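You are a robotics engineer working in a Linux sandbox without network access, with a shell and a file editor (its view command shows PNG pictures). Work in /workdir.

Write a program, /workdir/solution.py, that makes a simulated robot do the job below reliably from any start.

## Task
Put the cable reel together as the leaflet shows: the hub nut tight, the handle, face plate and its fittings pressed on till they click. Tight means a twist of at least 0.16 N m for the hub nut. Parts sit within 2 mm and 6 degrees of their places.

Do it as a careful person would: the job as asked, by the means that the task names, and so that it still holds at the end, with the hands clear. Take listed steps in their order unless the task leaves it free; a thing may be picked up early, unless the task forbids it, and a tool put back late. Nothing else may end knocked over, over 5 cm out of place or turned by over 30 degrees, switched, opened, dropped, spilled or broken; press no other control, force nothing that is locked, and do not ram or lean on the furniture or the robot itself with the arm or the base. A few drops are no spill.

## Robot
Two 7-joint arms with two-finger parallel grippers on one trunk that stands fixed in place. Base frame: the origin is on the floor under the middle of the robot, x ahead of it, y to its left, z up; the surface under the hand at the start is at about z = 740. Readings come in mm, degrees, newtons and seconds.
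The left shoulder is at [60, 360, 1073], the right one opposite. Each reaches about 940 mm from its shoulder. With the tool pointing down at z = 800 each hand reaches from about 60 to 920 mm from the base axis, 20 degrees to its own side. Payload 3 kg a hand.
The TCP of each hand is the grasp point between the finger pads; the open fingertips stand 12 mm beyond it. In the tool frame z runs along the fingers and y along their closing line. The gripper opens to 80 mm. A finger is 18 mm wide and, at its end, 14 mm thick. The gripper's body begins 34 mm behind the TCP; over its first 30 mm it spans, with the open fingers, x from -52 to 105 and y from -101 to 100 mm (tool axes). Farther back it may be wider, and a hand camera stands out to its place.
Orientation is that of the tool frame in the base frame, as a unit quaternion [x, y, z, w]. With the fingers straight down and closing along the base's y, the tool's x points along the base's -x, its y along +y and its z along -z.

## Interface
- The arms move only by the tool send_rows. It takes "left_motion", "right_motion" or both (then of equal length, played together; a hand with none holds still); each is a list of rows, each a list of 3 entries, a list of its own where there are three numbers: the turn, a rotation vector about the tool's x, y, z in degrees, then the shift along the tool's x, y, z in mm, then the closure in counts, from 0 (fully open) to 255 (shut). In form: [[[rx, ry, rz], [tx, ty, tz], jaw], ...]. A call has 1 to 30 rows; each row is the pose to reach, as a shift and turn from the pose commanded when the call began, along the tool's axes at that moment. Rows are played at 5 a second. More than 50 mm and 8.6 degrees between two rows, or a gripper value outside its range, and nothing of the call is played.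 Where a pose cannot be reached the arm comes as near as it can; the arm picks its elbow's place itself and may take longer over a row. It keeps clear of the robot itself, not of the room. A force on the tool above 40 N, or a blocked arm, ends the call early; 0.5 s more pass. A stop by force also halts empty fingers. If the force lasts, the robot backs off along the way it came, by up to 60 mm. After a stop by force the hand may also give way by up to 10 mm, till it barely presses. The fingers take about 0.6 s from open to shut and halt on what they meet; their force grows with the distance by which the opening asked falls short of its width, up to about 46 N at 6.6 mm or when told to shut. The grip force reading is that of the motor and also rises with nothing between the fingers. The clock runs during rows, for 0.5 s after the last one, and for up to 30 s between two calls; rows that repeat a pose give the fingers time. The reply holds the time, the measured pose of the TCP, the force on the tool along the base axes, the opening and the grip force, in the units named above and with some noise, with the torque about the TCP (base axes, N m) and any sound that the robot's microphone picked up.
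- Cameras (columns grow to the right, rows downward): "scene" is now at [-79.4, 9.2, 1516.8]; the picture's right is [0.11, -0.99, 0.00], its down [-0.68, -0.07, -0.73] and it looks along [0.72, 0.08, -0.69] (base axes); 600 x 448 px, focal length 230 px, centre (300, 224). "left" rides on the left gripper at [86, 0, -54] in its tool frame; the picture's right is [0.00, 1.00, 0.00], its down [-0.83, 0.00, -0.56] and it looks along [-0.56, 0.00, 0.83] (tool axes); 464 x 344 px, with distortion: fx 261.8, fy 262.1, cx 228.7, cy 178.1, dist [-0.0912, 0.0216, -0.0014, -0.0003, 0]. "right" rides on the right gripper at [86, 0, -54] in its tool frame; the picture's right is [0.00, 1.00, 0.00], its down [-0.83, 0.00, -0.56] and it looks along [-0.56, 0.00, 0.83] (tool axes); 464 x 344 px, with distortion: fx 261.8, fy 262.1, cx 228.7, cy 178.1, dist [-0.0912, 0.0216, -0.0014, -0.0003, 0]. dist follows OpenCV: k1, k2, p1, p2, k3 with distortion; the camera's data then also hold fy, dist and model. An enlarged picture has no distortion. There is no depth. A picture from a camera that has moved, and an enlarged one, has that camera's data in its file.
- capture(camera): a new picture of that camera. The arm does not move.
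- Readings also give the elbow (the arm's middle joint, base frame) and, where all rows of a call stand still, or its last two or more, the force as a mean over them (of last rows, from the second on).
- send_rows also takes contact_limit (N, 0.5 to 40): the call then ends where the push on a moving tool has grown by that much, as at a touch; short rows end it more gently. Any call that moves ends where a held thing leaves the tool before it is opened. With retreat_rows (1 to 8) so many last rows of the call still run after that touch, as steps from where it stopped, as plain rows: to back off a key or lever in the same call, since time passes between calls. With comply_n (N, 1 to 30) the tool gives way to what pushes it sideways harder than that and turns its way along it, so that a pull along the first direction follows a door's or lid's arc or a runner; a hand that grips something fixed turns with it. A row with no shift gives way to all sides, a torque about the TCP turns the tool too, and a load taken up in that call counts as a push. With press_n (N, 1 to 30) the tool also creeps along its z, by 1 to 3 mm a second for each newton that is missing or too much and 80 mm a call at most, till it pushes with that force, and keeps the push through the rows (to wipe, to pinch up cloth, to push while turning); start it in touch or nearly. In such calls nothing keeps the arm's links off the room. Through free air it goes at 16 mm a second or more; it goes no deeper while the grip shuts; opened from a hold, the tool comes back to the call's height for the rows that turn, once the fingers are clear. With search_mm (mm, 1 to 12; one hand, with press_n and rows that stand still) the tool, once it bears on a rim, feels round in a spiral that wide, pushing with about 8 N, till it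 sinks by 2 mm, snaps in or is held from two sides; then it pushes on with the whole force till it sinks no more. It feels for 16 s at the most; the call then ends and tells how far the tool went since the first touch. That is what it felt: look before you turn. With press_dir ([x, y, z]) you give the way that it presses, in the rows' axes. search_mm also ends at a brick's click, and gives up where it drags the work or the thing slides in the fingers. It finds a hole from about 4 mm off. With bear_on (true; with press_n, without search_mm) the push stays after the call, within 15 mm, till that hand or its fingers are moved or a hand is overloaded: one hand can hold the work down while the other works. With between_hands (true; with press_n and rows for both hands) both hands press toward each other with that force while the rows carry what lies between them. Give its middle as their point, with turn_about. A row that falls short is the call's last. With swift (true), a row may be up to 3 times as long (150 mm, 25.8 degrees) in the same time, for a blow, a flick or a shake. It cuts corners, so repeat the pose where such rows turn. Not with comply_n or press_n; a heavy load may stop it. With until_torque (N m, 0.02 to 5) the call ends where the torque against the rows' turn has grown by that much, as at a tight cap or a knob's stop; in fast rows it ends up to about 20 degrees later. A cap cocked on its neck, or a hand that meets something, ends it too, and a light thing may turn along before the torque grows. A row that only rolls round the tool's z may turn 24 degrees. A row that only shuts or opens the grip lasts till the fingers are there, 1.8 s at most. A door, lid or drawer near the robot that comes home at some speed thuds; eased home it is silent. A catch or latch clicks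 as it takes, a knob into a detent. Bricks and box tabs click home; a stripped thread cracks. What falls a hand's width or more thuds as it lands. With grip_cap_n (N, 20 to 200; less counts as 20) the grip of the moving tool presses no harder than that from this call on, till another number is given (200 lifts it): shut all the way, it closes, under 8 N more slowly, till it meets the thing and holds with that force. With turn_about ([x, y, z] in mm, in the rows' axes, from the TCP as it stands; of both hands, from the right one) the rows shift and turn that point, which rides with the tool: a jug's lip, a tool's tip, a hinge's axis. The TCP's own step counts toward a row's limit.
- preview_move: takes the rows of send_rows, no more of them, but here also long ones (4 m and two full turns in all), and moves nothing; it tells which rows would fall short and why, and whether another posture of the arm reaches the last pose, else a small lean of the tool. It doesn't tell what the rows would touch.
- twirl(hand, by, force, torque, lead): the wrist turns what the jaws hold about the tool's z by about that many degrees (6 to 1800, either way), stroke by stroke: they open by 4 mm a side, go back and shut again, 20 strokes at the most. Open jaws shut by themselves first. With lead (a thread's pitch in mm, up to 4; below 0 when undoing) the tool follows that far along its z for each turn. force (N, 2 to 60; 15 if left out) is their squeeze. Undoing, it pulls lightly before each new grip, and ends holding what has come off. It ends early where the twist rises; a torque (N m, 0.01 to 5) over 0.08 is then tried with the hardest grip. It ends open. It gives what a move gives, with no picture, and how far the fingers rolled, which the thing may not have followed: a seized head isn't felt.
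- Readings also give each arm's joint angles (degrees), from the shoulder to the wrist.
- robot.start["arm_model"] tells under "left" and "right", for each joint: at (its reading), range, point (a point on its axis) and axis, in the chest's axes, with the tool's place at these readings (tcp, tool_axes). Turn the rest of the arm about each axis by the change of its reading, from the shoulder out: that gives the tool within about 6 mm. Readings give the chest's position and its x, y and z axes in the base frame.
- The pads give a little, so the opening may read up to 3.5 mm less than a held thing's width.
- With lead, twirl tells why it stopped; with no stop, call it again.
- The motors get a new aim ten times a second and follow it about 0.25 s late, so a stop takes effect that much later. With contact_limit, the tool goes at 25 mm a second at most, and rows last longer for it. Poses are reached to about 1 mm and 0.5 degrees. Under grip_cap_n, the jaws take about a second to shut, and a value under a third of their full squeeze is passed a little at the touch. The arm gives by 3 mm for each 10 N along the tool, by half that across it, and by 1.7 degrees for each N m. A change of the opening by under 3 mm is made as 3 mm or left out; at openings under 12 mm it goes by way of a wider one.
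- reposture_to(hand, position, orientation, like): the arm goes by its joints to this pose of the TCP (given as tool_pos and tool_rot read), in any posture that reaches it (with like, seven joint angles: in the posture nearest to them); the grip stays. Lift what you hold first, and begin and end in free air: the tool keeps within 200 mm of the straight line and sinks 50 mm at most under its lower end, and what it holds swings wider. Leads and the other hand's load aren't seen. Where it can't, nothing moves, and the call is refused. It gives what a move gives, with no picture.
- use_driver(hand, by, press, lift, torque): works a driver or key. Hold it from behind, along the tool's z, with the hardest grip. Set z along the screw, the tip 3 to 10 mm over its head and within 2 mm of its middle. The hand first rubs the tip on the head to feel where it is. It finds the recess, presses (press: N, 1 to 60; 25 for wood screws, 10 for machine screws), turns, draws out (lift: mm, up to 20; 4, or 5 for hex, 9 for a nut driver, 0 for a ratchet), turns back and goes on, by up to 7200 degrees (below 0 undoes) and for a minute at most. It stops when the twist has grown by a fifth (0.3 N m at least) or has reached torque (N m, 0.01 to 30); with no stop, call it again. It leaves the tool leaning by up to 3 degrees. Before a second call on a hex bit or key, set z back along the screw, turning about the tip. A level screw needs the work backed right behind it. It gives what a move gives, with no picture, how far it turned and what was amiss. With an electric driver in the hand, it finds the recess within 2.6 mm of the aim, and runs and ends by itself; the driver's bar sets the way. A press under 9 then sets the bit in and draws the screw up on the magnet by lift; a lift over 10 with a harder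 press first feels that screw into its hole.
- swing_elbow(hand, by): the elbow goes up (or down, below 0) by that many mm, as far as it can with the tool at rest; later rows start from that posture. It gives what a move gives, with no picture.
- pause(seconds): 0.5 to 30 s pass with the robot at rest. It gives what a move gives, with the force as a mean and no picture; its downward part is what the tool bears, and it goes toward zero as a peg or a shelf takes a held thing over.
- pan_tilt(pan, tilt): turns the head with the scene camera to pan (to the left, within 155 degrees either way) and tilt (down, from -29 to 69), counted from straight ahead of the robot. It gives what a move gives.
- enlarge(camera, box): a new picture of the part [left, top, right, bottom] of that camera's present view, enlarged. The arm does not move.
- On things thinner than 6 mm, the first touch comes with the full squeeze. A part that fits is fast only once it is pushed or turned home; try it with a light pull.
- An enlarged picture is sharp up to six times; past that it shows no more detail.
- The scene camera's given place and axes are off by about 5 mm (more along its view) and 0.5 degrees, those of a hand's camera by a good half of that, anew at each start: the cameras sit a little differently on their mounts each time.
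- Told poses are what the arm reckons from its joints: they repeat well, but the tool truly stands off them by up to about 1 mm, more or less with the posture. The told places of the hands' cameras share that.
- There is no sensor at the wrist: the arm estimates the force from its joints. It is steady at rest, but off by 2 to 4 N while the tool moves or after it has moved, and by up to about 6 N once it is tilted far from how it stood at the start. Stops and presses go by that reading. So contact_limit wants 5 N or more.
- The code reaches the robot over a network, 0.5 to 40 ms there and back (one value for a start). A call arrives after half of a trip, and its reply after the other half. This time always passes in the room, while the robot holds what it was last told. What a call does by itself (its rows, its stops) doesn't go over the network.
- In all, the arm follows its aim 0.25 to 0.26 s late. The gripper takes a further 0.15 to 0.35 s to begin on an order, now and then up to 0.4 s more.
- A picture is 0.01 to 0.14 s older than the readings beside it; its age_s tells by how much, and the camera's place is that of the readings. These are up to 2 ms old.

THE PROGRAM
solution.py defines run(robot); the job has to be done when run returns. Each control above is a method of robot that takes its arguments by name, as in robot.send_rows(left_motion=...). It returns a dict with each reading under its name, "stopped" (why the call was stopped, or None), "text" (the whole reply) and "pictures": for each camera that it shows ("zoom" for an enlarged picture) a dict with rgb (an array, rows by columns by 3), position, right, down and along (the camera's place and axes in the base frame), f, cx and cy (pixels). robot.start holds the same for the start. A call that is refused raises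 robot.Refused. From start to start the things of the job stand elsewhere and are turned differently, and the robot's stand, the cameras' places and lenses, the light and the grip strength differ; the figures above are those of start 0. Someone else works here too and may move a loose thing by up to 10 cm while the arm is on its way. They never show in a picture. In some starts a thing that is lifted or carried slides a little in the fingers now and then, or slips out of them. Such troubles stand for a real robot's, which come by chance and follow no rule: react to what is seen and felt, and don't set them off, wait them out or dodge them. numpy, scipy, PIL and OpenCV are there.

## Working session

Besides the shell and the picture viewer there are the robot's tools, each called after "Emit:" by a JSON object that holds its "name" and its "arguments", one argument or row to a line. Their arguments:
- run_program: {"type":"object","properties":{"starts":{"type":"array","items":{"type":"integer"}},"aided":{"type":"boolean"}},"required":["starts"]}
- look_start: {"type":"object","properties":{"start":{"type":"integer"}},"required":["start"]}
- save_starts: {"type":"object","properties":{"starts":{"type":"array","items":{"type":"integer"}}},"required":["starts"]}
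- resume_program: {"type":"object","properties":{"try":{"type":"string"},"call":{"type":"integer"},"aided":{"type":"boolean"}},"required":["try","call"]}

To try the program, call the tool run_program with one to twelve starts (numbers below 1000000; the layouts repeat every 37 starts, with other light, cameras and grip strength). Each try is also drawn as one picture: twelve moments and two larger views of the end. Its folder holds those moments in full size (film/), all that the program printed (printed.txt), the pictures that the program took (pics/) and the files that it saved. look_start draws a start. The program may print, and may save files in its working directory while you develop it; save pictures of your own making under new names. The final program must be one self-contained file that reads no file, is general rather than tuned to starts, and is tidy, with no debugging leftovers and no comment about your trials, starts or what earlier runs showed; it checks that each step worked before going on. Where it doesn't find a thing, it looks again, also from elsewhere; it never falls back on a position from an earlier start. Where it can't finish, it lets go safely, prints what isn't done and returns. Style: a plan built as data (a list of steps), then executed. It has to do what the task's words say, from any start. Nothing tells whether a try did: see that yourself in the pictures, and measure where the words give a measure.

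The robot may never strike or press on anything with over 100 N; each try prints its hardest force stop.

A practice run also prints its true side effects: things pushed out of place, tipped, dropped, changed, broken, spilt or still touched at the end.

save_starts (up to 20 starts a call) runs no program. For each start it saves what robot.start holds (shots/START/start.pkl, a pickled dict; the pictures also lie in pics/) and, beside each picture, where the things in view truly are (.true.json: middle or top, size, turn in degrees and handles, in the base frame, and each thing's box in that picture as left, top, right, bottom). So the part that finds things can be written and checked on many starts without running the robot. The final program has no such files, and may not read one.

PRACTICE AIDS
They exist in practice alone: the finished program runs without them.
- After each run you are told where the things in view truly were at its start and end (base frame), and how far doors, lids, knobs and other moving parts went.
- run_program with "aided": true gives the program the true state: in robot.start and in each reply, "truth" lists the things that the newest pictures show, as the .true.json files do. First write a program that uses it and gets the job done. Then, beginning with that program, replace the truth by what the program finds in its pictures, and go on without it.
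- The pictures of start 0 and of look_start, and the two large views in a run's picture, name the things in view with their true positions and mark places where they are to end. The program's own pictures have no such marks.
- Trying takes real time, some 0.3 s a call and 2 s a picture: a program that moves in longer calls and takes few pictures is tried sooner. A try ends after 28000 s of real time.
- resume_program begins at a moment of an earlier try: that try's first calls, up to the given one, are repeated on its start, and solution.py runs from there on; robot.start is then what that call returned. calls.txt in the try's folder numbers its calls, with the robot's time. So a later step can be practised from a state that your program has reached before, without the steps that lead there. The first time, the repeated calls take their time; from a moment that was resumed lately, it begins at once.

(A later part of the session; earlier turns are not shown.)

```bash
cd /workdir && cat src/f_kinds.py src/g_world.py src/m_plan.py dev.py
```

```text
# ---------------------------------------------------------------- what is known of each kind of part

# Ranges of hue (degrees), saturation and brightness.
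ORANGE, RED = ((8, 28), (0.7, 1), (0.12, 2)), ((-15, 9), (0.5, 1), (0.12, 2))
YELLOW, BLUE = ((42, 68), (0.5, 1), (0.15, 2)), ((205, 245), (0.25, 1), (0.1, 2))
PALE, GREY, DARK = (((-20, 340), (0, saturation), brightness)
                    for saturation, brightness in ((0.25, (0.25, 2)), (0.2, (0.12, 1)), (0.24, (0, 0.5))))
UPRIGHT, ON_SIDE, ON_EDGE, UPSIDE_DOWN = np.eye(4), rot_y(90), rot_x(90), rot_y(180)
ALL_ROUND = [rot_z(angle) for angle in range(0, 360, 15)]
X_AXIS, Y_AXIS, Z_AXIS = np.eye(3)


@dataclass
class Pinch:
    """A place at which a part can be taken between the fingers."""
    point: tuple
    axis: np.ndarray
    width: float
    floor: float = 0.0      # height of the part's own surface under the fingertips
    price: float = 0.0      # of a hold that is less sure than others


def opening_for(width):
    return np.maximum(width + 8, 14)


@dataclass(eq=False)
class Kind:
    name: str
    solid: Solid
    paint: tuple
    pinches: list
    count: int = 1
    stances: tuple = ((UPRIGHT, 0),)        # how it can rest, each with the turn after which it looks much the same
    symmetries: list = field(default_factory=lambda: [np.eye(4)])
    lookalikes: list = field(default_factory=list)      # changes of pose that hardly show from afar
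    twists: tuple = ()                      # turns about its upright that it may have made unnoticed

    @property
    def is_round(self):
        return len(self.symmetries) >= len(ALL_ROUND)

    def at_rest(self, turn, position):
        """The pose with that orientation whose middle lies over the position, and lowest point level with it."""
        offsets = (self.solid.creases[:, :3] - self.solid.middle) @ turn[:3, :3].T
        return shift(*position) @ shift(z=-offsets[:, 2].min()) @ moved_to(turn, 0) @ shift(*-self.solid.middle)

    def stance_of(self, pose):
        """The nearest way of resting, as the direction in the part that is up, and the angle to it."""
        ups = [(symmetry @ stance.T)[:3, 2] for stance, _ in self.stances for symmetry in self.symmetries]
        up = max(ups, key=lambda direction: direction @ pose[2, :3])
        return up, angle_between(up, pose[2, :3])

    def tidied(self, pose):
        """The same placing, told so that the part is most nearly upright, and a round one's y level."""
        if self.is_round:
            pose = pose @ rot_z(heading(-pose[2, :2]))
        return max((pose @ symmetry for symmetry in self.symmetries), key=lambda other: round(other[2, 2], 6))

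    def grasps(self):
        """Tool poses in the part's frame, with the width held and a price for a poor hold."""
        found = []
        for (stance, _), pinch in itertools.product(self.stances, self.pinches):
            rest = self.at_rest(stance, (0, 0, 0))
            point, axis = place(rest, pinch.point), rest[:3, :3] @ pinch.axis
            for side, lean, lift in itertools.product(SIDES, range(-50, 60, 10), (0, 1.5, 3)):
                dip = PAD_HALF * (np.cos(np.radians(lean)) + abs(np.sin(np.radians(lean))))
                height = max(point[2], pinch.floor + 1.2 + dip) + lift
                if abs(axis[2]) < 0.1:
                    tool = tool_pose((*point[:2], height), heading(axis) + 90 * side, lean) @ shift(z=-PAD_CENTRE)
                    grasp = inverse(rest) @ tool
                    points = np.vstack([finger_points(opening_for(pinch.width)), BODY_POINTS])
                    if self.solid.depth(place(grasp, points)).max() < -0.7:
                        found.append((grasp, pinch.width, pinch.price + 0.4 * lift))
        return [np.array(column) for column in zip(*found)]

    def fitting_prices(self):
        """For each grasp, the price of fitting the part with it: fingers and camera should look along its upright."""
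        grasps, _, holds = self.grasps
        fingers_off, sight_off = (np.degrees(np.arccos(abs(poses[:, 2, 2]).clip(0, 1))) for poses in (grasps, grasps @ CAMERA_MOUNT))
        return holds + (fingers_off / 15) ** 2 + (np.maximum(sight_off - 45, 0) / 6) ** 2


def turned_over(solid):
    return shift(*solid.middle) @ UPSIDE_DOWN @ shift(*-solid.middle)


def wall_pinches(radius, width, height, angles):
    return [Pinch(radius * compass(angle) + height * UP, compass(angle), width) for angle in angles]


def plug_kind(name, solid, paint, count, heights):
    """A round part with a hole in its lower end."""
    pinches = [Pinch((0, 0, z), Y_AXIS, 2 * solid.high[0], price=abs(z - heights[0]) / 8) for z in heights]
    pinches.append(Pinch(solid.middle, Z_AXIS, solid.high[2], price=1))
    return Kind(name, solid, paint, pinches, count, ((UPRIGHT, 0), (ON_SIDE, 180), (UPSIDE_DOWN, None)),
                ALL_ROUND, [turned_over(solid)])


EVERY_TURN = [rot_z(angle) for angle in range(3, 360, 3)]
SOME_TWISTS = tuple(side * angle for angle in range(3, 19, 3) for side in SIDES)
REEL_SHELL = Kind("reel shell", SHELL, DARK, wall_pinches(91.5, 5, 44, range(30, 345, 15)),
                  lookalikes=EVERY_TURN, twists=SOME_TWISTS)
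FACE_PLATE = Kind("face plate", PLATE, ORANGE, [Pinch((0, 0, 21), axis, 58.5, 16.9) for axis in (X_AXIS, Y_AXIS)],
                  lookalikes=EVERY_TURN, twists=SOME_TWISTS)
WINDING_DRUM = Kind("winding drum", DRUM, ORANGE, wall_pinches(56, 4, 28.5, [0]), symmetries=ALL_ROUND)
CARRYING_HANDLE = Kind("carrying handle", HANDLE, DARK,
                       [Pinch((0, -17.15, 9), Y_AXIS, 15.7)] + [Pinch((s * 45, 1, 9), X_AXIS, 16, price=3) for s in SIDES],
                       stances=((UPRIGHT, 360),))
SOCKET_MODULE = Kind("socket module", SOCKET, PALE, [Pinch((0, 0, 21), axis, 58.9, 15) for axis in (X_AXIS, Y_AXIS)],
                     stances=((UPRIGHT, 360),))
NYLON_WASHER = Kind("nylon washer", WASHER, PALE, [Pinch((0, 0, 4), Y_AXIS, 36)], 2,
                    symmetries=ALL_ROUND + [turn @ turned_over(WASHER) for turn in ALL_ROUND])
HUB_NUT = Kind("hub nut", NUT, BLUE, [Pinch((0, 0, 11), Y_AXIS, 31.2), Pinch((0, 0, 8), Z_AXIS, 14.25)],
               stances=((UPRIGHT, 0), (ON_SIDE, 180), (UPSIDE_DOWN, None)), symmetries=ALL_ROUND, twists=(-12, 12),
               lookalikes=[over @ rot_z(angle) for over in (UPRIGHT, turned_over(NUT)) for angle in (0, 12, 24)][1:])
LEAD_GUIDE = Kind("lead guide", GUIDE, GREY, [Pinch((0, 0, 34.7), X_AXIS, 17), Pinch((0, 0, 25), Y_AXIS, 38, price=1)],
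                  stances=((UPRIGHT, 180), (ON_SIDE, 180), (ON_EDGE, 180)),
                  symmetries=[turn @ over for turn in (UPRIGHT, rot_z(180)) for over in (UPRIGHT, turned_over(GUIDE))])
RESET_CAP = plug_kind("reset cap", CAP, RED, 1, [5.5])
PILOT_LENS = plug_kind("pilot lens", CAP, YELLOW, 1, [5.5])
WINDING_PEG = plug_kind("winding peg", PEG, DARK, 3, [16, 12, 8, 20])
KINDS = [REEL_SHELL, FACE_PLATE, WINDING_DRUM, CARRYING_HANDLE, SOCKET_MODULE, HUB_NUT, NYLON_WASHER,
         RESET_CAP, PILOT_LENS, LEAD_GUIDE, WINDING_PEG]


# ---------------------------------------------------------------- the bench and what lies on it

TABLE, BOARD_TOP = 740.0, 749.5


@dataclass(eq=False)
class Part:
    kind: Kind
    placing: np.ndarray     # in the frame of its host or holder, else of the base
    host: "Part" = None
    holder: Hand = None
    is_sure: bool = False   # whether the way it lies is known well enough to take it

    @property
    def frame(self):
        carrier = self.host or self.holder
        return np.eye(4) if carrier is None else carrier.pose

    @property
    def pose(self):
        return self.frame @ self.placing

    @property
    def middle(self):
        return place(self.pose, self.kind.solid.middle)

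    @property
    def root(self):
        return self if self.host is None else self.host.root

    def seen_at(self, pose):
        """Take this as its pose; what it is joined to goes along, except that the face plate turns by itself."""
        root = self.root
        if self.kind is FACE_PLATE and self.host:
            self.placing = self.placing @ rot_z(heading((inverse(self.pose) @ pose)[:3, 0]))
        root.placing = trued(inverse(root.frame) @ pose @ inverse(self.pose) @ root.pose)

    def hand_over(self, host=None, holder=None):
        """Let another part or a hand carry it from now on, or nothing."""
        pose, self.host, self.holder = self.pose, host, holder
        self.placing = inverse(self.frame) @ pose


class Relief:
    """A map of heights around the board. What lies beyond the board's surroundings counts as taken."""

    CELL, CORNER, SHAPE = 1.5, np.array([-390.0, -690.0]), (540, 920)

    def __init__(self, board, parts):
        self.board, self.back, self.widened = board, inverse(board), {}
        x, y = np.meshgrid(*(c + self.CELL * np.arange(n) for c, n in zip(self.CORNER, self.SHAPE)), indexing="ij", sparse=True)
        behind, beside = x - BOARD_HALF[0], abs(y) - BOARD_HALF[1]
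        heights = np.select([behind > 90, behind > 45, (beside > 100) & (y < 0), (abs(x) < BOARD_HALF[0]) & (beside < 0)],
                            [TABLE + 270, TABLE + 120, TABLE + 50, BOARD_TOP], TABLE).astype(np.float32)
        for part in parts:
            points = place(part.pose, part.kind.solid.skin)
            np.maximum.at(heights.reshape(-1), self.cells(points), points[:, 2].astype(np.float32))
        self.heights = cv2.morphologyEx(heights, cv2.MORPH_CLOSE, np.ones((3, 3), np.uint8))

    def cells(self, points):
        local = (points[..., :2] @ self.back[:2, :2].T + (self.back[:2, 3] - self.CORNER)) / self.CELL + 0.5
        index = np.clip(local.astype(int), 0, np.array(self.SHAPE) - 1)
        return index[..., 0] * self.SHAPE[1] + index[..., 1]

    def height(self, points, margin=0.0):
        """The greatest height within the margin of each point."""
        if margin not in self.widened:
            size = 2 * round(margin / self.CELL) + 1
            self.widened[margin] = cv2.dilate(self.heights, cv2.getStructuringElement(cv2.MORPH_ELLIPSE, (size, size)))
        return self.widened[margin].reshape(-1)[self.cells(points)]

    def distances(self):
        return self.CELL * cv2.distanceTransform((self.heights < BOARD_TOP + 2).astype(np.uint8), cv2.DIST_L2, 5)

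    def room(self, points):
        """How far each point lies, sideways, from the nearest thing."""
        return self.distances.reshape(-1)[self.cells(points)]

    def intrusion(self, points, margin):
        """How far each set of points reaches down into things; below zero it is clear."""
        return (self.height(points, margin) - points[..., 2]).max(-1)


class Bench:
    """The board and the parts, as last seen."""

    def __init__(self):
        self.board, self.parts, self.last_seen = None, [], {}

    def loose(self, kind):
        return [part for part in self.parts if part.kind is kind and part.host is None]

    def missing(self):
        return [kind for kind in KINDS for _ in range(kind.count - sum(part.kind is kind for part in self.parts))]

    def the(self, kind):
        return next(part for part in self.parts if part.kind is kind)

    def lose(self, part):
        """Strike off a part that isn't where it was."""
        self.last_seen[part.kind] = part.middle
        self.parts.remove(part)

    def held_by(self, hand):
        return next((part for part in self.parts if part.holder is hand), None)

    def others(self, *parts):
        return [other for other in self.parts if other not in parts]

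    def joined_to(self, part):
        return [other for other in self.parts if other.root is part.root]

    def relief(self, *without):
        return Relief(self.board, [other for other in self.others(*without) if other.holder is None])

    def blockers(self, *without):
        return [(other.kind.solid, other.pose) for other in self.others(*without)]

    def overhang(self, points):
        """How far points lie beyond the board's edges, along its x and y."""
        return abs(place(inverse(self.board), points)[..., :2]) - BOARD_HALF

    def settled(self, kind, pose, limit):
        """The pose laid flat on the board or the table, if it is within a limit (degrees) of that."""
        up, angle = kind.stance_of(pose)
        middle, turn = place(pose, kind.solid.middle), swung(pose[:3, :3] @ up, UP) @ pose
        level = BOARD_TOP if self.overhang(middle).max() < 0 else TABLE
        flat = kind.at_rest(turn, (*middle[:2], level))
        return flat if angle < limit and norm(place(flat, kind.solid.middle) - middle) < 0.5 * limit else pose


# ---------------------------------------------------------------- the plan

PLATE_SEAT = shift(z=47.5)
TRIES = 6       # of one step


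@dataclass
class Step:
    title: str
    skill: object       # a method of Fitter
    arguments: tuple = ()


def make_plan():
    """The leaflet's steps, in its order."""
    nut = Fitting(HUB_NUT, REEL_SHELL, shift(z=34), entry=11.5, drop=6.5)
    inside = [Fitting(CARRYING_HANDLE, REEL_SHELL, shift(0, -122.4, 16.8), entry=14.5, clip=Clip((0, 15.4, 17), 76, in_hand=False)),
              Fitting(LEAD_GUIDE, REEL_SHELL, shift(90, 0, 9), entry=44),
              Fitting(NYLON_WASHER, REEL_SHELL, shift(z=8.5), entry=37, drop=7),
              Fitting(WINDING_DRUM, REEL_SHELL, shift(z=16.8), entry=29),
              Fitting(NYLON_WASHER, REEL_SHELL, shift(z=25.4), entry=20),
              nut]
    outside = [Fitting(FACE_PLATE, REEL_SHELL, PLATE_SEAT, entry=6, clip=Clip((0, 0, 24.6), 46)),
               Fitting(SOCKET_MODULE, FACE_PLATE, shift(z=9.4), entry=16, clip=Clip((0, 0, 24.3), 28, in_hand=False)),
               Fitting(RESET_CAP, FACE_PLATE, shift(*CAP_PIN, 17.5), entry=7, clip=Clip((0, 0, 11), 0)),
               Fitting(PILOT_LENS, FACE_PLATE, shift(*LENS_PIN, 17.5), entry=7, clip=Clip((0, 0, 11), 0)),
               *(Fitting(WINDING_PEG, FACE_PLATE, shift(*pin, 17), entry=9, snug=7.3, clip=Clip((0, 0, 24), 0)) for pin in PEG_PINS)]

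    def fit_all(fittings):
        return [Step("bring the shell within reach", Fitter.make_room, (fittings,)),
                *(Step(f"fit the {fitting.kind.name}", Fitter.fit_part, (fitting,)) for fitting in fittings)]

    return [Step("find the parts", Fitter.survey),
            *fit_all(inside),
            Step("tighten the hub nut", Fitter.tighten, (nut,)),
            *fit_all(outside),
            Step("turn the face plate's label toward the handle", Fitter.align_plate),
            Step("make sure that all clips hold", Fitter.press_home)]


def carry_out(step, fitter, setbacks):
    """Do one step, recovering from setbacks; returns whether it is done."""
    for attempt in range(TRIES):
        try:
            if attempt:
                fitter.recover()
            step.skill(fitter, *step.arguments)
            return True
        except setbacks as setback:
            print(f"{step.title}: {setback}")
    return False


def run(robot):
    fitter, plan, setbacks = Fitter(robot), make_plan(), (Setback, robot.Refused)
    while plan and carry_out(plan[0], fitter, setbacks):
        plan.pop(0)
    carry_out(Step("take the hands away", Fitter.withdraw), fitter, setbacks)
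    print("Not done: " + "; ".join(step.title for step in plan) if plan else "The cable reel is put together.")


# ---- development logging (never part of the final program)
np.set_printoptions(suppress=True, linewidth=200, precision=1)
import time as _time, pickle as _pickle, os as _os
from PIL import Image as _Image
_S = dict(n=0, calls=0, link=None)
def _log(*a): print(f"[{_S['calls']} t{_S['link'].readings['t']:.0f}]" if _S['link'] else '', *a, flush=True)
def _draw(view, solid, pose, name):
    im = (255 * (np.clip(view.rgb, 0, 255) / 255.) ** 0.6).astype('uint8')
    for so, po in (solid if isinstance(solid, list) else [(solid, pose)]):
        pts, px, n = view.outline(so, po)
        if len(px):
            o, s = view.edges_near(px, n, 3); hit = (s * np.exp(-0.5 * (o / 1.5) ** 2)).max(1)
            for p, h in zip(px, hit): cv2.circle(im, (int(p[0] * 16), int(p[1] * 16)), 10, (0, 255, 0) if h > 0.4 else (255, 0, 255), -1, cv2.LINE_AA, 4)
    _S['n'] += 1; _Image.fromarray(im).save(f"v{_S['n']:03d}_{name.replace(' ', '_')}.jpg", quality=88); return f"v{_S['n']:03d}"
def _wrap(owner, name):
    def deco(f):
        old = getattr(owner, name) if owner else globals()[name]
        new = lambda *a, **k: f(old, *a, **k)
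        setattr(owner, name, new) if owner else globals().__setitem__(name, new)
    return deco
_calls = None
@_wrap(Link, 'call')
def _(old, self, name, **k):
    global _calls
    _S['link'] = self; r = old(self, name, **k); _S['calls'] += 1
    _calls = _calls or open('calls.log', 'w')
    side = k.get('hand') or ('left' if 'left_motion' in k else 'right' if 'right_motion' in k else _S.get('side', 'left')); _S['side'] = side
    opts = {a: b for a, b in k.items() if a in ('press_n', 'search_mm', 'contact_limit', 'by')}
    heard = [l for l in r['text'].splitlines() if l.startswith('heard')]
    stop = (r.get('stopped') or '').replace('the force on the tool changed by as much as was asked', 'TOUCH').split('; the commanded')[0]
    if 't' in r:
        line = ' '.join(map(str, (name, side[0], opts or '', stop[:170], heard or '', np.array(r[f'{side}_tool_pos']), 'F', np.array(r[f'{side}_force']), 'Mz', r[f'{side}_moment'][2], 'gap', r[f'{side}_finger_gap'])))
        print(_S['calls'], r['t'], line, 'elbow', np.array(r[f'{side}_elbow']), 'q', np.round(r[f'{side}_joint angles']).astype(int), len(k.get(f'{side}_motion', [])), file=_calls, flush=True)
        if stop or heard or k.get('press_n', 0) > 5 or name == 'twirl': _log('   ', line)
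    return r
def _dump(eyes, hand, view, tag, without=()):
    b = eyes.bench
    parts = [(p.kind.name, p.pose, p.host and p.host.kind.name, p.holder is not None, p in without) for p in b.parts]
    _pickle.dump(dict(png=cv2.imencode('.png', np.clip(view.rgb + 0.5, 0, 255).astype('uint8'))[1], f=view.f, cx=view.centre[0] + .5, cy=view.centre[1] + .5, pose=view.pose, tint=view.tint, tool=hand.pose, gap=hand.gap, side=hand.side, board=b.board, parts=parts),
                 open(f"d{_S['calls']:04d}_{tag}.pkl", 'wb'))
@_wrap(Eyes, 'view')
def _(old, self, hand, points, pad, *without):
    v = old(self, hand, points, pad, *without); _dump(self, hand, v, 'view', without); return v
@_wrap(Eyes, 'panorama')
def _(old, self, hand, station):
    v = old(self, hand, station); _dump(self, hand, v, 'pano'); return v
@_wrap(Eyes, 'inspect')
def _(old, self, part):
    before = part.middle; r = old(self, part); _log('  inspected', part.kind.name, r, before, part.middle, f'tilt {tilt_of(part.kind.tidied(part.pose)):.0f}'); return r
@_wrap(Eyes, 'refit')
def _(old, self, part, view, slack, reach, *a):
    before = part.pose; r = old(self, part, view, slack, reach, *a); m = part.kind.solid.middle
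    _log('  see', part.kind.name, 'held' if part.holder else '', f'{r.score:.2f}/{r.points}', place(r.pose, m) - place(before, m), turn_between(before, r.pose), _draw(view, part.kind.solid, r.pose, part.kind.name)); return r
@_wrap(None, 'search')
def _(old, kind, scans, bench, relief, spots, views=None, **k):
    r = old(kind, scans, bench, relief, spots, views, **k)
    _log('  search', kind.name, f'{r.score:.2f}', place(r.pose, kind.solid.middle), f'tilt {tilt_of(kind.tidied(r.pose)):.0f} head {heading(r.pose[:3,2]):.0f} yaw {heading(r.pose[:3,0]):.0f}', [_draw(v, kind.solid, r.pose, 'inspect') for v in views or []]); return r
@_wrap(Eyes, 'take_stock')
def _(old, self, views, kinds, *a):
    r = old(self, views, kinds, *a)
    for v in views[-2:]: b = v.blockers; v.blockers = b[:1]; _draw(v, [(BOARD, self.bench.board)] + self.bench.blockers(), None, 'stock'); v.blockers = b
    return r
@_wrap(Eyes, 'calibrate')
def _(old, self, hand):
    old(self, hand); c = inverse(CAMERA_MOUNT) @ hand.mount; _log('  mount', hand.side, c[:3, 3], turn_between(np.eye(4), c))
@_wrap(Fitter, 'take')
def _(old, self, part, hop):
    _log(' take', part.kind.name, hop.hand.side, f'price {hop.price:.1f} last {hop.is_last} width {hop.width} lean', *(f'{tilt_of(p @ hop.grasp @ POINTING_DOWN):.0f}' for p in (hop.start, hop.end)), part.middle, hop.end[:3, 3]); return old(self, part, hop)
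@_wrap(Mover, 'grip')
def _(old, self, hand, part, width):
    old(self, hand, part, width); _log('  grip', hand.gap, hand.force)
@_wrap(Mover, 'release')
def _(old, self, hand, part, host=None):
    _log('  release', part.kind.name, (inverse(host.pose) @ part.pose)[:3, 3] if host else part.middle, hand.force); old(self, hand, part, host)
@_wrap(Planner, 'better_place')
def _(old, self, shell, work):
    r = old(self, shell, work); _log(' better', shell.pose[:2, 3], r and (r[0].kind.name, r[1].hand.side, round(r[1].price, 1), r[1].end[:2, 3], round(heading((r[1].end @ inverse(r[1].start))[:3, 0])))); return r
@_wrap(None, 'carry_out')
def _(old, step, fitter, setbacks):
    _S['link'] = fitter.link; _log('STEP', step.title, f'cpu {_time.process_time():.0f}'); return old(step, fitter, setbacks)
```

```bash
cd /workdir && cat src/i_planner.py src/j_mover.py
```

```text
# ---------------------------------------------------------------- choosing hands, grasps and ways

RELAY_PRICE = 6.0       # of putting a part down to take it anew
REEL_RIM = np.array([94 * compass(angle) for angle in range(0, 360, 10)])
REEL_BOW = np.vstack([slab(-53, 53, -147, -147, 0, 0, 12)] + [slab(s * 53, s * 53, -135, -90, 0, 0, 12) for s in SIDES])
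REEL_FEET = np.array([(0, 0, 0), (-45, -105, 0), (45, -105, 0)])


def arm_prices(hand, tools):
    """How awkward each tool pose is; infinite where it can't be taken."""
    prices = np.full(len(tools), np.inf)
    live = np.flatnonzero((tools[:, 2, 2] < -0.45) & (abs(tools[:, 2, 1]) < 0.25))
    prices[live] = hand.strain(tools[live]) + (np.degrees(np.arccos(-tools[live, 2, 2].clip(-1))) / 40) ** 2
    return prices


def tool_prices(hand, relief, tools, gaps):
    """How awkward and how crowded each tool pose is."""
    prices = arm_prices(hand, tools)
    for gap in np.unique(gaps):
        for points, limits in ((finger_points(gap), ((1.5, -0.3, np.inf), (3, -0.3, 2.5), (6, -0.3, 0.7))),
                               (BODY_POINTS, ((6, -1.5, np.inf), (9, -5, 1.5)))):
            live = np.flatnonzero(np.isfinite(prices) & (gaps == gap))
            world = spread(tools[live], points)
            for margin, depth, price in limits:
                prices[live[relief.intrusion(world, margin) > depth]] += price
    return prices


def grasp_prices(hand, relief, kind, poses, wanted=slice(None)):
    """For each of the kind's grasps its price at the best of some equivalent poses of the part, and that pose."""
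    grasps, widths, _ = kind.grasps
    prices = np.full((len(poses), len(grasps)), np.inf)
    tools = (poses[:, None] @ grasps[wanted]).reshape(-1, 4, 4)
    gaps = np.tile(opening_for(widths[wanted]), len(poses))
    prices[:, wanted] = tool_prices(hand, relief, tools, gaps).reshape(len(poses), -1)
    return prices.min(0), poses[prices.argmin(0)]


def cheapest(prices, count):
    order = np.argsort(prices)[:count]
    return order[np.isfinite(prices[order])]


@dataclass
class Hop:
    """One carry of a part by one hand."""
    price: float
    hand: Hand = None
    grasp: np.ndarray = None    # the tool in the part's frame
    width: float = 0.0
    start: np.ndarray = None    # poses of the part
    end: np.ndarray = None
    is_last: bool = True


def price_of(hop):
    return hop.price


class Planner:
    def __init__(self, bench, hands):
        self.bench, self.hands = bench, hands

    def route(self, part, goal, favourite=None):
        """The first hop of the best way to bring a part to its goal: straight there, or to a place to take it anew."""
        kind, relief, symmetries = part.kind, self.bench.relief(part), np.array(part.kind.symmetries)
        grasps, widths, holds = kind.grasps
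        takes, starts, gives, ends = {}, {}, {}, {}
        for hand in self.hands:
            takes[hand], starts[hand] = grasp_prices(hand, relief, kind, kind.tidied(part.pose) @ symmetries)
            gives[hand], ends[hand] = grasp_prices(hand, relief, kind, goal @ symmetries)
            takes[hand] += 1.5 * (hand is not favourite)
            gives[hand] += kind.fitting_prices

        def hop(hand, prices, poses, is_last):
            k = np.argmin(takes[hand] + prices)
            return Hop(takes[hand][k] + prices[k], hand, grasps[k], widths[k], starts[hand][k], poses[k], is_last)

        best = min((hop(hand, gives[hand], ends[hand], True) for hand in self.hands), key=price_of)
        if best.price < RELAY_PRICE + min(prices.min() for prices in takes.values()) + 1:
            return best
        for rest in self.rests(part, goal, relief, takes, gives):
            onward = min(np.min(grasp_prices(hand, relief, kind, rest @ symmetries, cheapest(gives[hand], 60))[0] + gives[hand])
                         for hand in self.hands)
            onward = RELAY_PRICE + min(onward, 30 + tilt_of(kind.tidied(rest)) / 6)
            for hand, slope in itertools.product(self.hands, (0, -10, 10) if kind.is_round else (0,)):
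                tipped = shift(*kind.solid.middle) @ rot_y(slope) @ shift(*-kind.solid.middle)
                extra = holds + onward + 0.1 * abs(slope)
                prices, poses = grasp_prices(hand, relief, kind, shift(z=0.5 + 0.13 * abs(slope)) @ rest @ symmetries @ tipped,
                                             np.flatnonzero(takes[hand] + extra < best.price))
                best = min(best, hop(hand, prices + extra, poses, False), key=price_of)
        return best

    def spots(self, part, relief, pricing, most):
        """The best few places on the board with room to put a part down."""
        solid = part.kind.solid
        spots = place(self.bench.board, lattice(*(np.arange(-half, half, 10) for half in BOARD_HALF), [0]))
        size = np.linalg.norm((solid.creases[:, :3] - solid.middle)[:, :2 if solid.radius > 40 else 3], axis=1).max()
        room, inside = relief.room(spots) - size, -self.bench.overhang(spots).max(1) - min(size, 40)
        prices = np.minimum(pricing(spots), 50) + np.exp(2 - room / 25) + np.exp(1 - inside / 15)
        return spots[peaks(np.where((room > 8) & (inside > 10), 100 - prices, 0), spots, 70, most)]

    def rests(self, part, goal, relief, takes, gives):
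        """Poses at which a part could be put down on its way."""
        def pricing(spots):
            way = np.linalg.norm(spots - part.middle, axis=1) + np.linalg.norm(spots - goal[:3, 3], axis=1)
            return way / 300 + sum(np.min([prices[hand].min() + reach_price(hand, spots, 660) for hand in self.hands], 0)
                                   for prices in (takes, gives))

        for spot, (stance, period) in itertools.product(self.spots(part, relief, pricing, 4), part.kind.stances[:2]):
            for yaw in range(0, 360, 360 if part.kind.is_round and not period else 30):
                yield part.kind.at_rest(rot_z(yaw) @ stance, spot)

    def way_out(self, hand, part):
        """A pose at which the hand can put down the part that it holds."""
        kind, relief = part.kind, self.bench.relief()
        spots = self.spots(part, relief, lambda spots: np.linalg.norm(spots - part.middle, axis=1) / 100 + reach_price(hand, spots), 6)
        up = kind.stance_of(part.pose)[0]
        turns = [rot_z(yaw) @ turn for yaw in range(0, 360, 15) for turn in (swung(up, UP), part.pose)]
        poses = np.array([kind.at_rest(turn, spot) for spot in spots for turn in turns]).reshape(-1, 4, 4)
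        tools = shift(z=1.5) @ poses @ inverse(part.placing)
        prices = tool_prices(hand, relief, tools, np.full(len(tools), opening_for(hand.gap)))
        prices += [kind.stance_of(pose)[1] / 3 + norm(turn_between(part.pose, pose)) / 180 for pose in poses]
        if not np.isfinite(prices).any():
            raise Setback(f"there is no place to put the {kind.name} down")
        return poses[prices.argmin()]

    def clearance(self, hand, start, end, gap):
        """The least height of the tool at which it and its load pass over all things between two poses."""
        points, load = np.vstack([finger_points(gap), BODY_POINTS]), self.bench.held_by(hand)
        if load:
            points = np.vstack([points, place(load.placing, load.kind.solid.skin[:900])])
        path = np.array([moved_to(pose, pose[:3, 3] * (1, 1, 0)) for pose in [start] + hand.line(start, end, 50)])
        return self.bench.relief().intrusion(spread(path, points), 9).max()

    def best_tool(self, tools, gap, without=(), favourite=None):
        """The price, hand and pose of the easiest among some tool poses."""
        relief, tools = self.bench.relief(*without), np.array(tools)
        prices = np.array([tool_prices(hand, relief, tools, np.full(len(tools), gap)) + 1.5 * (hand is not favourite)
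                           for hand in self.hands])
        side, k = np.unravel_index(prices.argmin(), prices.shape)
        return prices[side, k], self.hands[side], tools[k]

    def viewpoints(self, point, distance, gap, favourite, without):
        """A hand, and two tool poses from which it sees a point from different sides."""
        turns = np.array([tool_pose((0, 0, 0), yaw, lean) for yaw in range(0, 360, 20) for lean in (-15, 0, 15, 30)])
        tools = turns @ shift(*-place(CAMERA_MOUNT, (0, 0, distance)))
        tools[:, :3, 3] += point
        relief, sights = self.bench.relief(*without), turns[:, :3, :3] @ CAMERA_MOUNT[:3, 2]
        hidden = relief.intrusion(point - sights[:, None] * np.arange(18, distance, 4)[:, None], 6) > 0
        alike, options = sights @ sights.T > np.cos(np.radians(35)), []
        for hand in self.hands:
            prices = tool_prices(hand, relief, shift(z=-12) @ tools, np.full(len(tools), gap)) + 8 * hidden
            pairs = np.add.outer(prices, prices) + 12 * alike + 0.5 * (4 - np.einsum("aij,bij->ab", turns, turns))
            first, second = np.unravel_index(pairs.argmin(), pairs.shape)
            options.append((pairs.min() + 2 * (hand is not favourite), hand, tools[first], tools[second]))
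        return min(options, key=lambda option: option[0])

    def better_place(self, shell, work):
        """The member and hop by which to slide the reel to where some work is easier, or None if it should stay.

        work: loose parts, each with its seat in the shell's frame.
        """
        bench, members = self.bench, self.bench.joined_to(shell)
        relief, here = bench.relief(*members), shell.pose
        offsets, yaws = lattice(np.arange(-240, 241, 20), np.arange(-240, 241, 20), [0]), np.arange(-180, 180, 15)
        poses = np.tile([rot_z(yaw) @ moved_to(here, 0) for yaw in yaws], (len(offsets), 1, 1))
        poses[:, :3, 3] = here[:3, 3] + np.repeat(offsets, len(yaws), 0)
        effort = np.add.outer(np.linalg.norm(offsets, axis=1) / 150, abs(yaws) / 120).ravel()
        is_free = relief.room(spread(poses, np.vstack([REEL_RIM, REEL_BOW, REEL_BOW * (1, 1.12, 1)]))).min(1) > 8
        is_borne = (bench.overhang(spread(poses, REEL_FEET)).max(2) < (-55, -5, -5)).all(1)
        prices = np.where(effort == 0, 8.0 * ~is_free + 8.0 * ~is_borne, np.where(is_free & is_borne, 4 + effort, np.inf))
        poses, effort, prices = (column[np.isfinite(prices)] for column in (poses, effort, prices))
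        prices += np.min([reach_price(hand, poses[:, :3, 3]) for hand in self.hands], 0)
        prices += sum(self.work_prices(part, poses @ seat) for part, seat in work)
        for part, _ in work:
            prices += (np.maximum(185 - np.linalg.norm(poses[:, :2, 3] - part.middle[:2], axis=1), 0) / 30) ** 2
        body = np.vstack([REEL_RIM, REEL_BOW if len(members) > 1 else REEL_BOW[REEL_BOW[:, 1] > -115]])
        for k in cheapest(prices, 1500):
            if effort[k] == 0:
                return None
            room = relief.room(spread(np.array([slid(here, poses[k], share) for share in np.linspace(0, 1, 20)]), body))
            if room.min() >= min(7, room[0].min()):
                member, hop = self.slide(members, poses[k] @ inverse(here), relief)
                if hop.price < 14:
                    return member, hop
        return None

    def work_prices(self, part, goals):
        """A rough price of bringing a part to each of many goals."""
        kind, relief, symmetries = part.kind, self.bench.relief(part), np.array(part.kind.symmetries)
        grasps = kind.grasps[0]
        prices = RELAY_PRICE + kind.solid.radius / 6 + np.min([reach_price(hand, goals[:, :3, 3]) for hand in self.hands], 0)
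        for hand in self.hands:
            takes = grasp_prices(hand, relief, kind, kind.tidied(part.pose) @ symmetries)[0] + kind.fitting_prices
            order = cheapest(takes, 60)
            for k in order[np.sort(np.unique(grasps[order, :3, :3].round(1), axis=0, return_index=True)[1])[:6]]:
                for symmetry in symmetries[:len(ALL_ROUND):6 if kind.is_round else 1]:
                    live = takes[k] < prices
                    prices[live] = np.minimum(prices[live], takes[k] + arm_prices(hand, goals[live] @ (symmetry @ grasps[k])))
        return prices

    def slide(self, members, motion, relief):
        """The part by which the reel is best given a motion, and the hop for it."""
        options = []
        for member, hand in itertools.product(members, self.hands):
            if member.kind in (REEL_SHELL, CARRYING_HANDLE) or len(members) == 1:
                grasps, widths, holds = member.kind.grasps
                start, end = member.pose, motion @ member.pose
                prices = holds + grasp_prices(hand, relief, member.kind, end[None], np.flatnonzero(holds < 0.5))[0]
                if np.isfinite(prices).any():
                    prices += grasp_prices(hand, self.bench.relief(member), member.kind, start[None], cheapest(prices, 200))[0]
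                    rolls = [hand.sign * hand.posture(pose @ grasps)[3] for pose in (start, end)]
                    prices[abs(rolls[1] - rolls[0] - heading(motion[:3, 0])) > 90] = np.inf
                k = prices.argmin()
                options.append((member, Hop(prices[k], hand, grasps[k], widths[k], start, end)))
        return min(options, key=lambda option: option[1].price)


def reach_price(hand, points, easy=690):
    """A rough price of working at the points, from their distance alone."""
    return (np.maximum(np.linalg.norm((points - hand.shoulder)[..., :2], axis=-1) - easy, 0) / 30) ** 2


def slid(start, end, share):
    """A pose on the way between two poses that differ by a level shift and turn."""
    turn = heading((end @ inverse(start))[:3, 0])
    return moved_to(rot_z(share * turn) @ start, start[:3, 3] + share * (end[:3, 3] - start[:3, 3]))


# ---------------------------------------------------------------- moving about the bench

PARKING = np.array([400.0, 480.0, 1050.0])      # of the left hand; the right one's lies opposite
SAFE_HEIGHT = BOARD_TOP + 110                   # of an empty hand, over any part wherever it has been put


class Mover:
    """Takes the hands about, one at a time, and notices when a load is lost."""

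    def __init__(self, link, bench):
        self.bench, self.hands = bench, [Hand(link, side) for side in ("left", "right")]
        self.planner, self.active, self.widths = Planner(bench, self.hands), None, {}

    def park(self, hand):
        spot = tool_pose(PARKING * (1, hand.sign, 1))
        if norm(hand.pose[:3, 3] - spot[:3, 3]) > 10:
            hand.move(shift(z=max(BOARD_TOP + 170 - hand.aim[2, 3], 0)) @ hand.aim, spot)
        hand.straighten(spot)

    def use(self, hand):
        if self.active not in (None, hand):
            self.park(self.active)
        self.active = hand

    def travel(self, hand, target, gap=None):
        """Go to a pose over whatever lies between, opening or closing the empty fingers on the way."""
        self.use(hand)
        start, is_far = hand.aim, norm((target - hand.aim)[:2, 3]) > 70
        level = self.planner.clearance(hand, start, target, gap or hand.gap) + 8
        if is_far and not self.bench.held_by(hand):
            level = max(level, SAFE_HEIGHT)
        rise, descent = (shift(z=max(level - pose[2, 3], 0)) @ pose for pose in (start, target))
        if rise[2, 3] > start[2, 3] + 0.5:
            self.go(hand, rise, 150)
        if gap is not None:
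            hand.set_jaw(gap)
        self.go(hand, descent, 220 if is_far else 140)
        if descent[2, 3] > target[2, 3] + 0.5:
            self.go(hand, target, 100)

    def go(self, hand, pose, speed):
        """Go straight through free air, and make sure of getting there with the load."""
        for _ in range(2):
            stopped = hand.move(pose, speed=speed)
            self.check_load(hand)
            if stopped:
                raise Setback(f"the {hand.side} hand was stopped: {stopped}")
            if norm((hand.pose - pose)[:3, 3]) < 4 and norm(turn_between(hand.pose, pose)) < 3:
                return
        raise Setback(f"the {hand.side} hand falls short of its aim")

    def lift(self, hand, height, speed=80):
        self.go(hand, shift(z=height) @ hand.aim, speed)

    def grip(self, hand, part, width):
        """Shut the fingers on a part; they centre it between them."""
        hand.open_to(0)
        found = self.widths[hand] = hand.gap
        if not width - 4.5 < found < width + 2.5:
            hand.open_to(max(opening_for(width), min(found + 6, 80)))
            part.is_sure = False
            raise Setback(f"the fingers shut at {found:.1f} mm on the {part.kind.name}, not at {width:.1f} mm")

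    def release(self, hand, part, host=None):
        hand.open_to(opening_for(self.widths[hand] + 1))
        part.hand_over(host=host)

    def check_load(self, hand):
        part = self.bench.held_by(hand)
        if part and hand.gap < 0.55 * self.widths[hand]:
            part.hand_over()
            self.bench.lose(part)
            raise Setback(f"the {part.kind.name} slipped out of the fingers")
```

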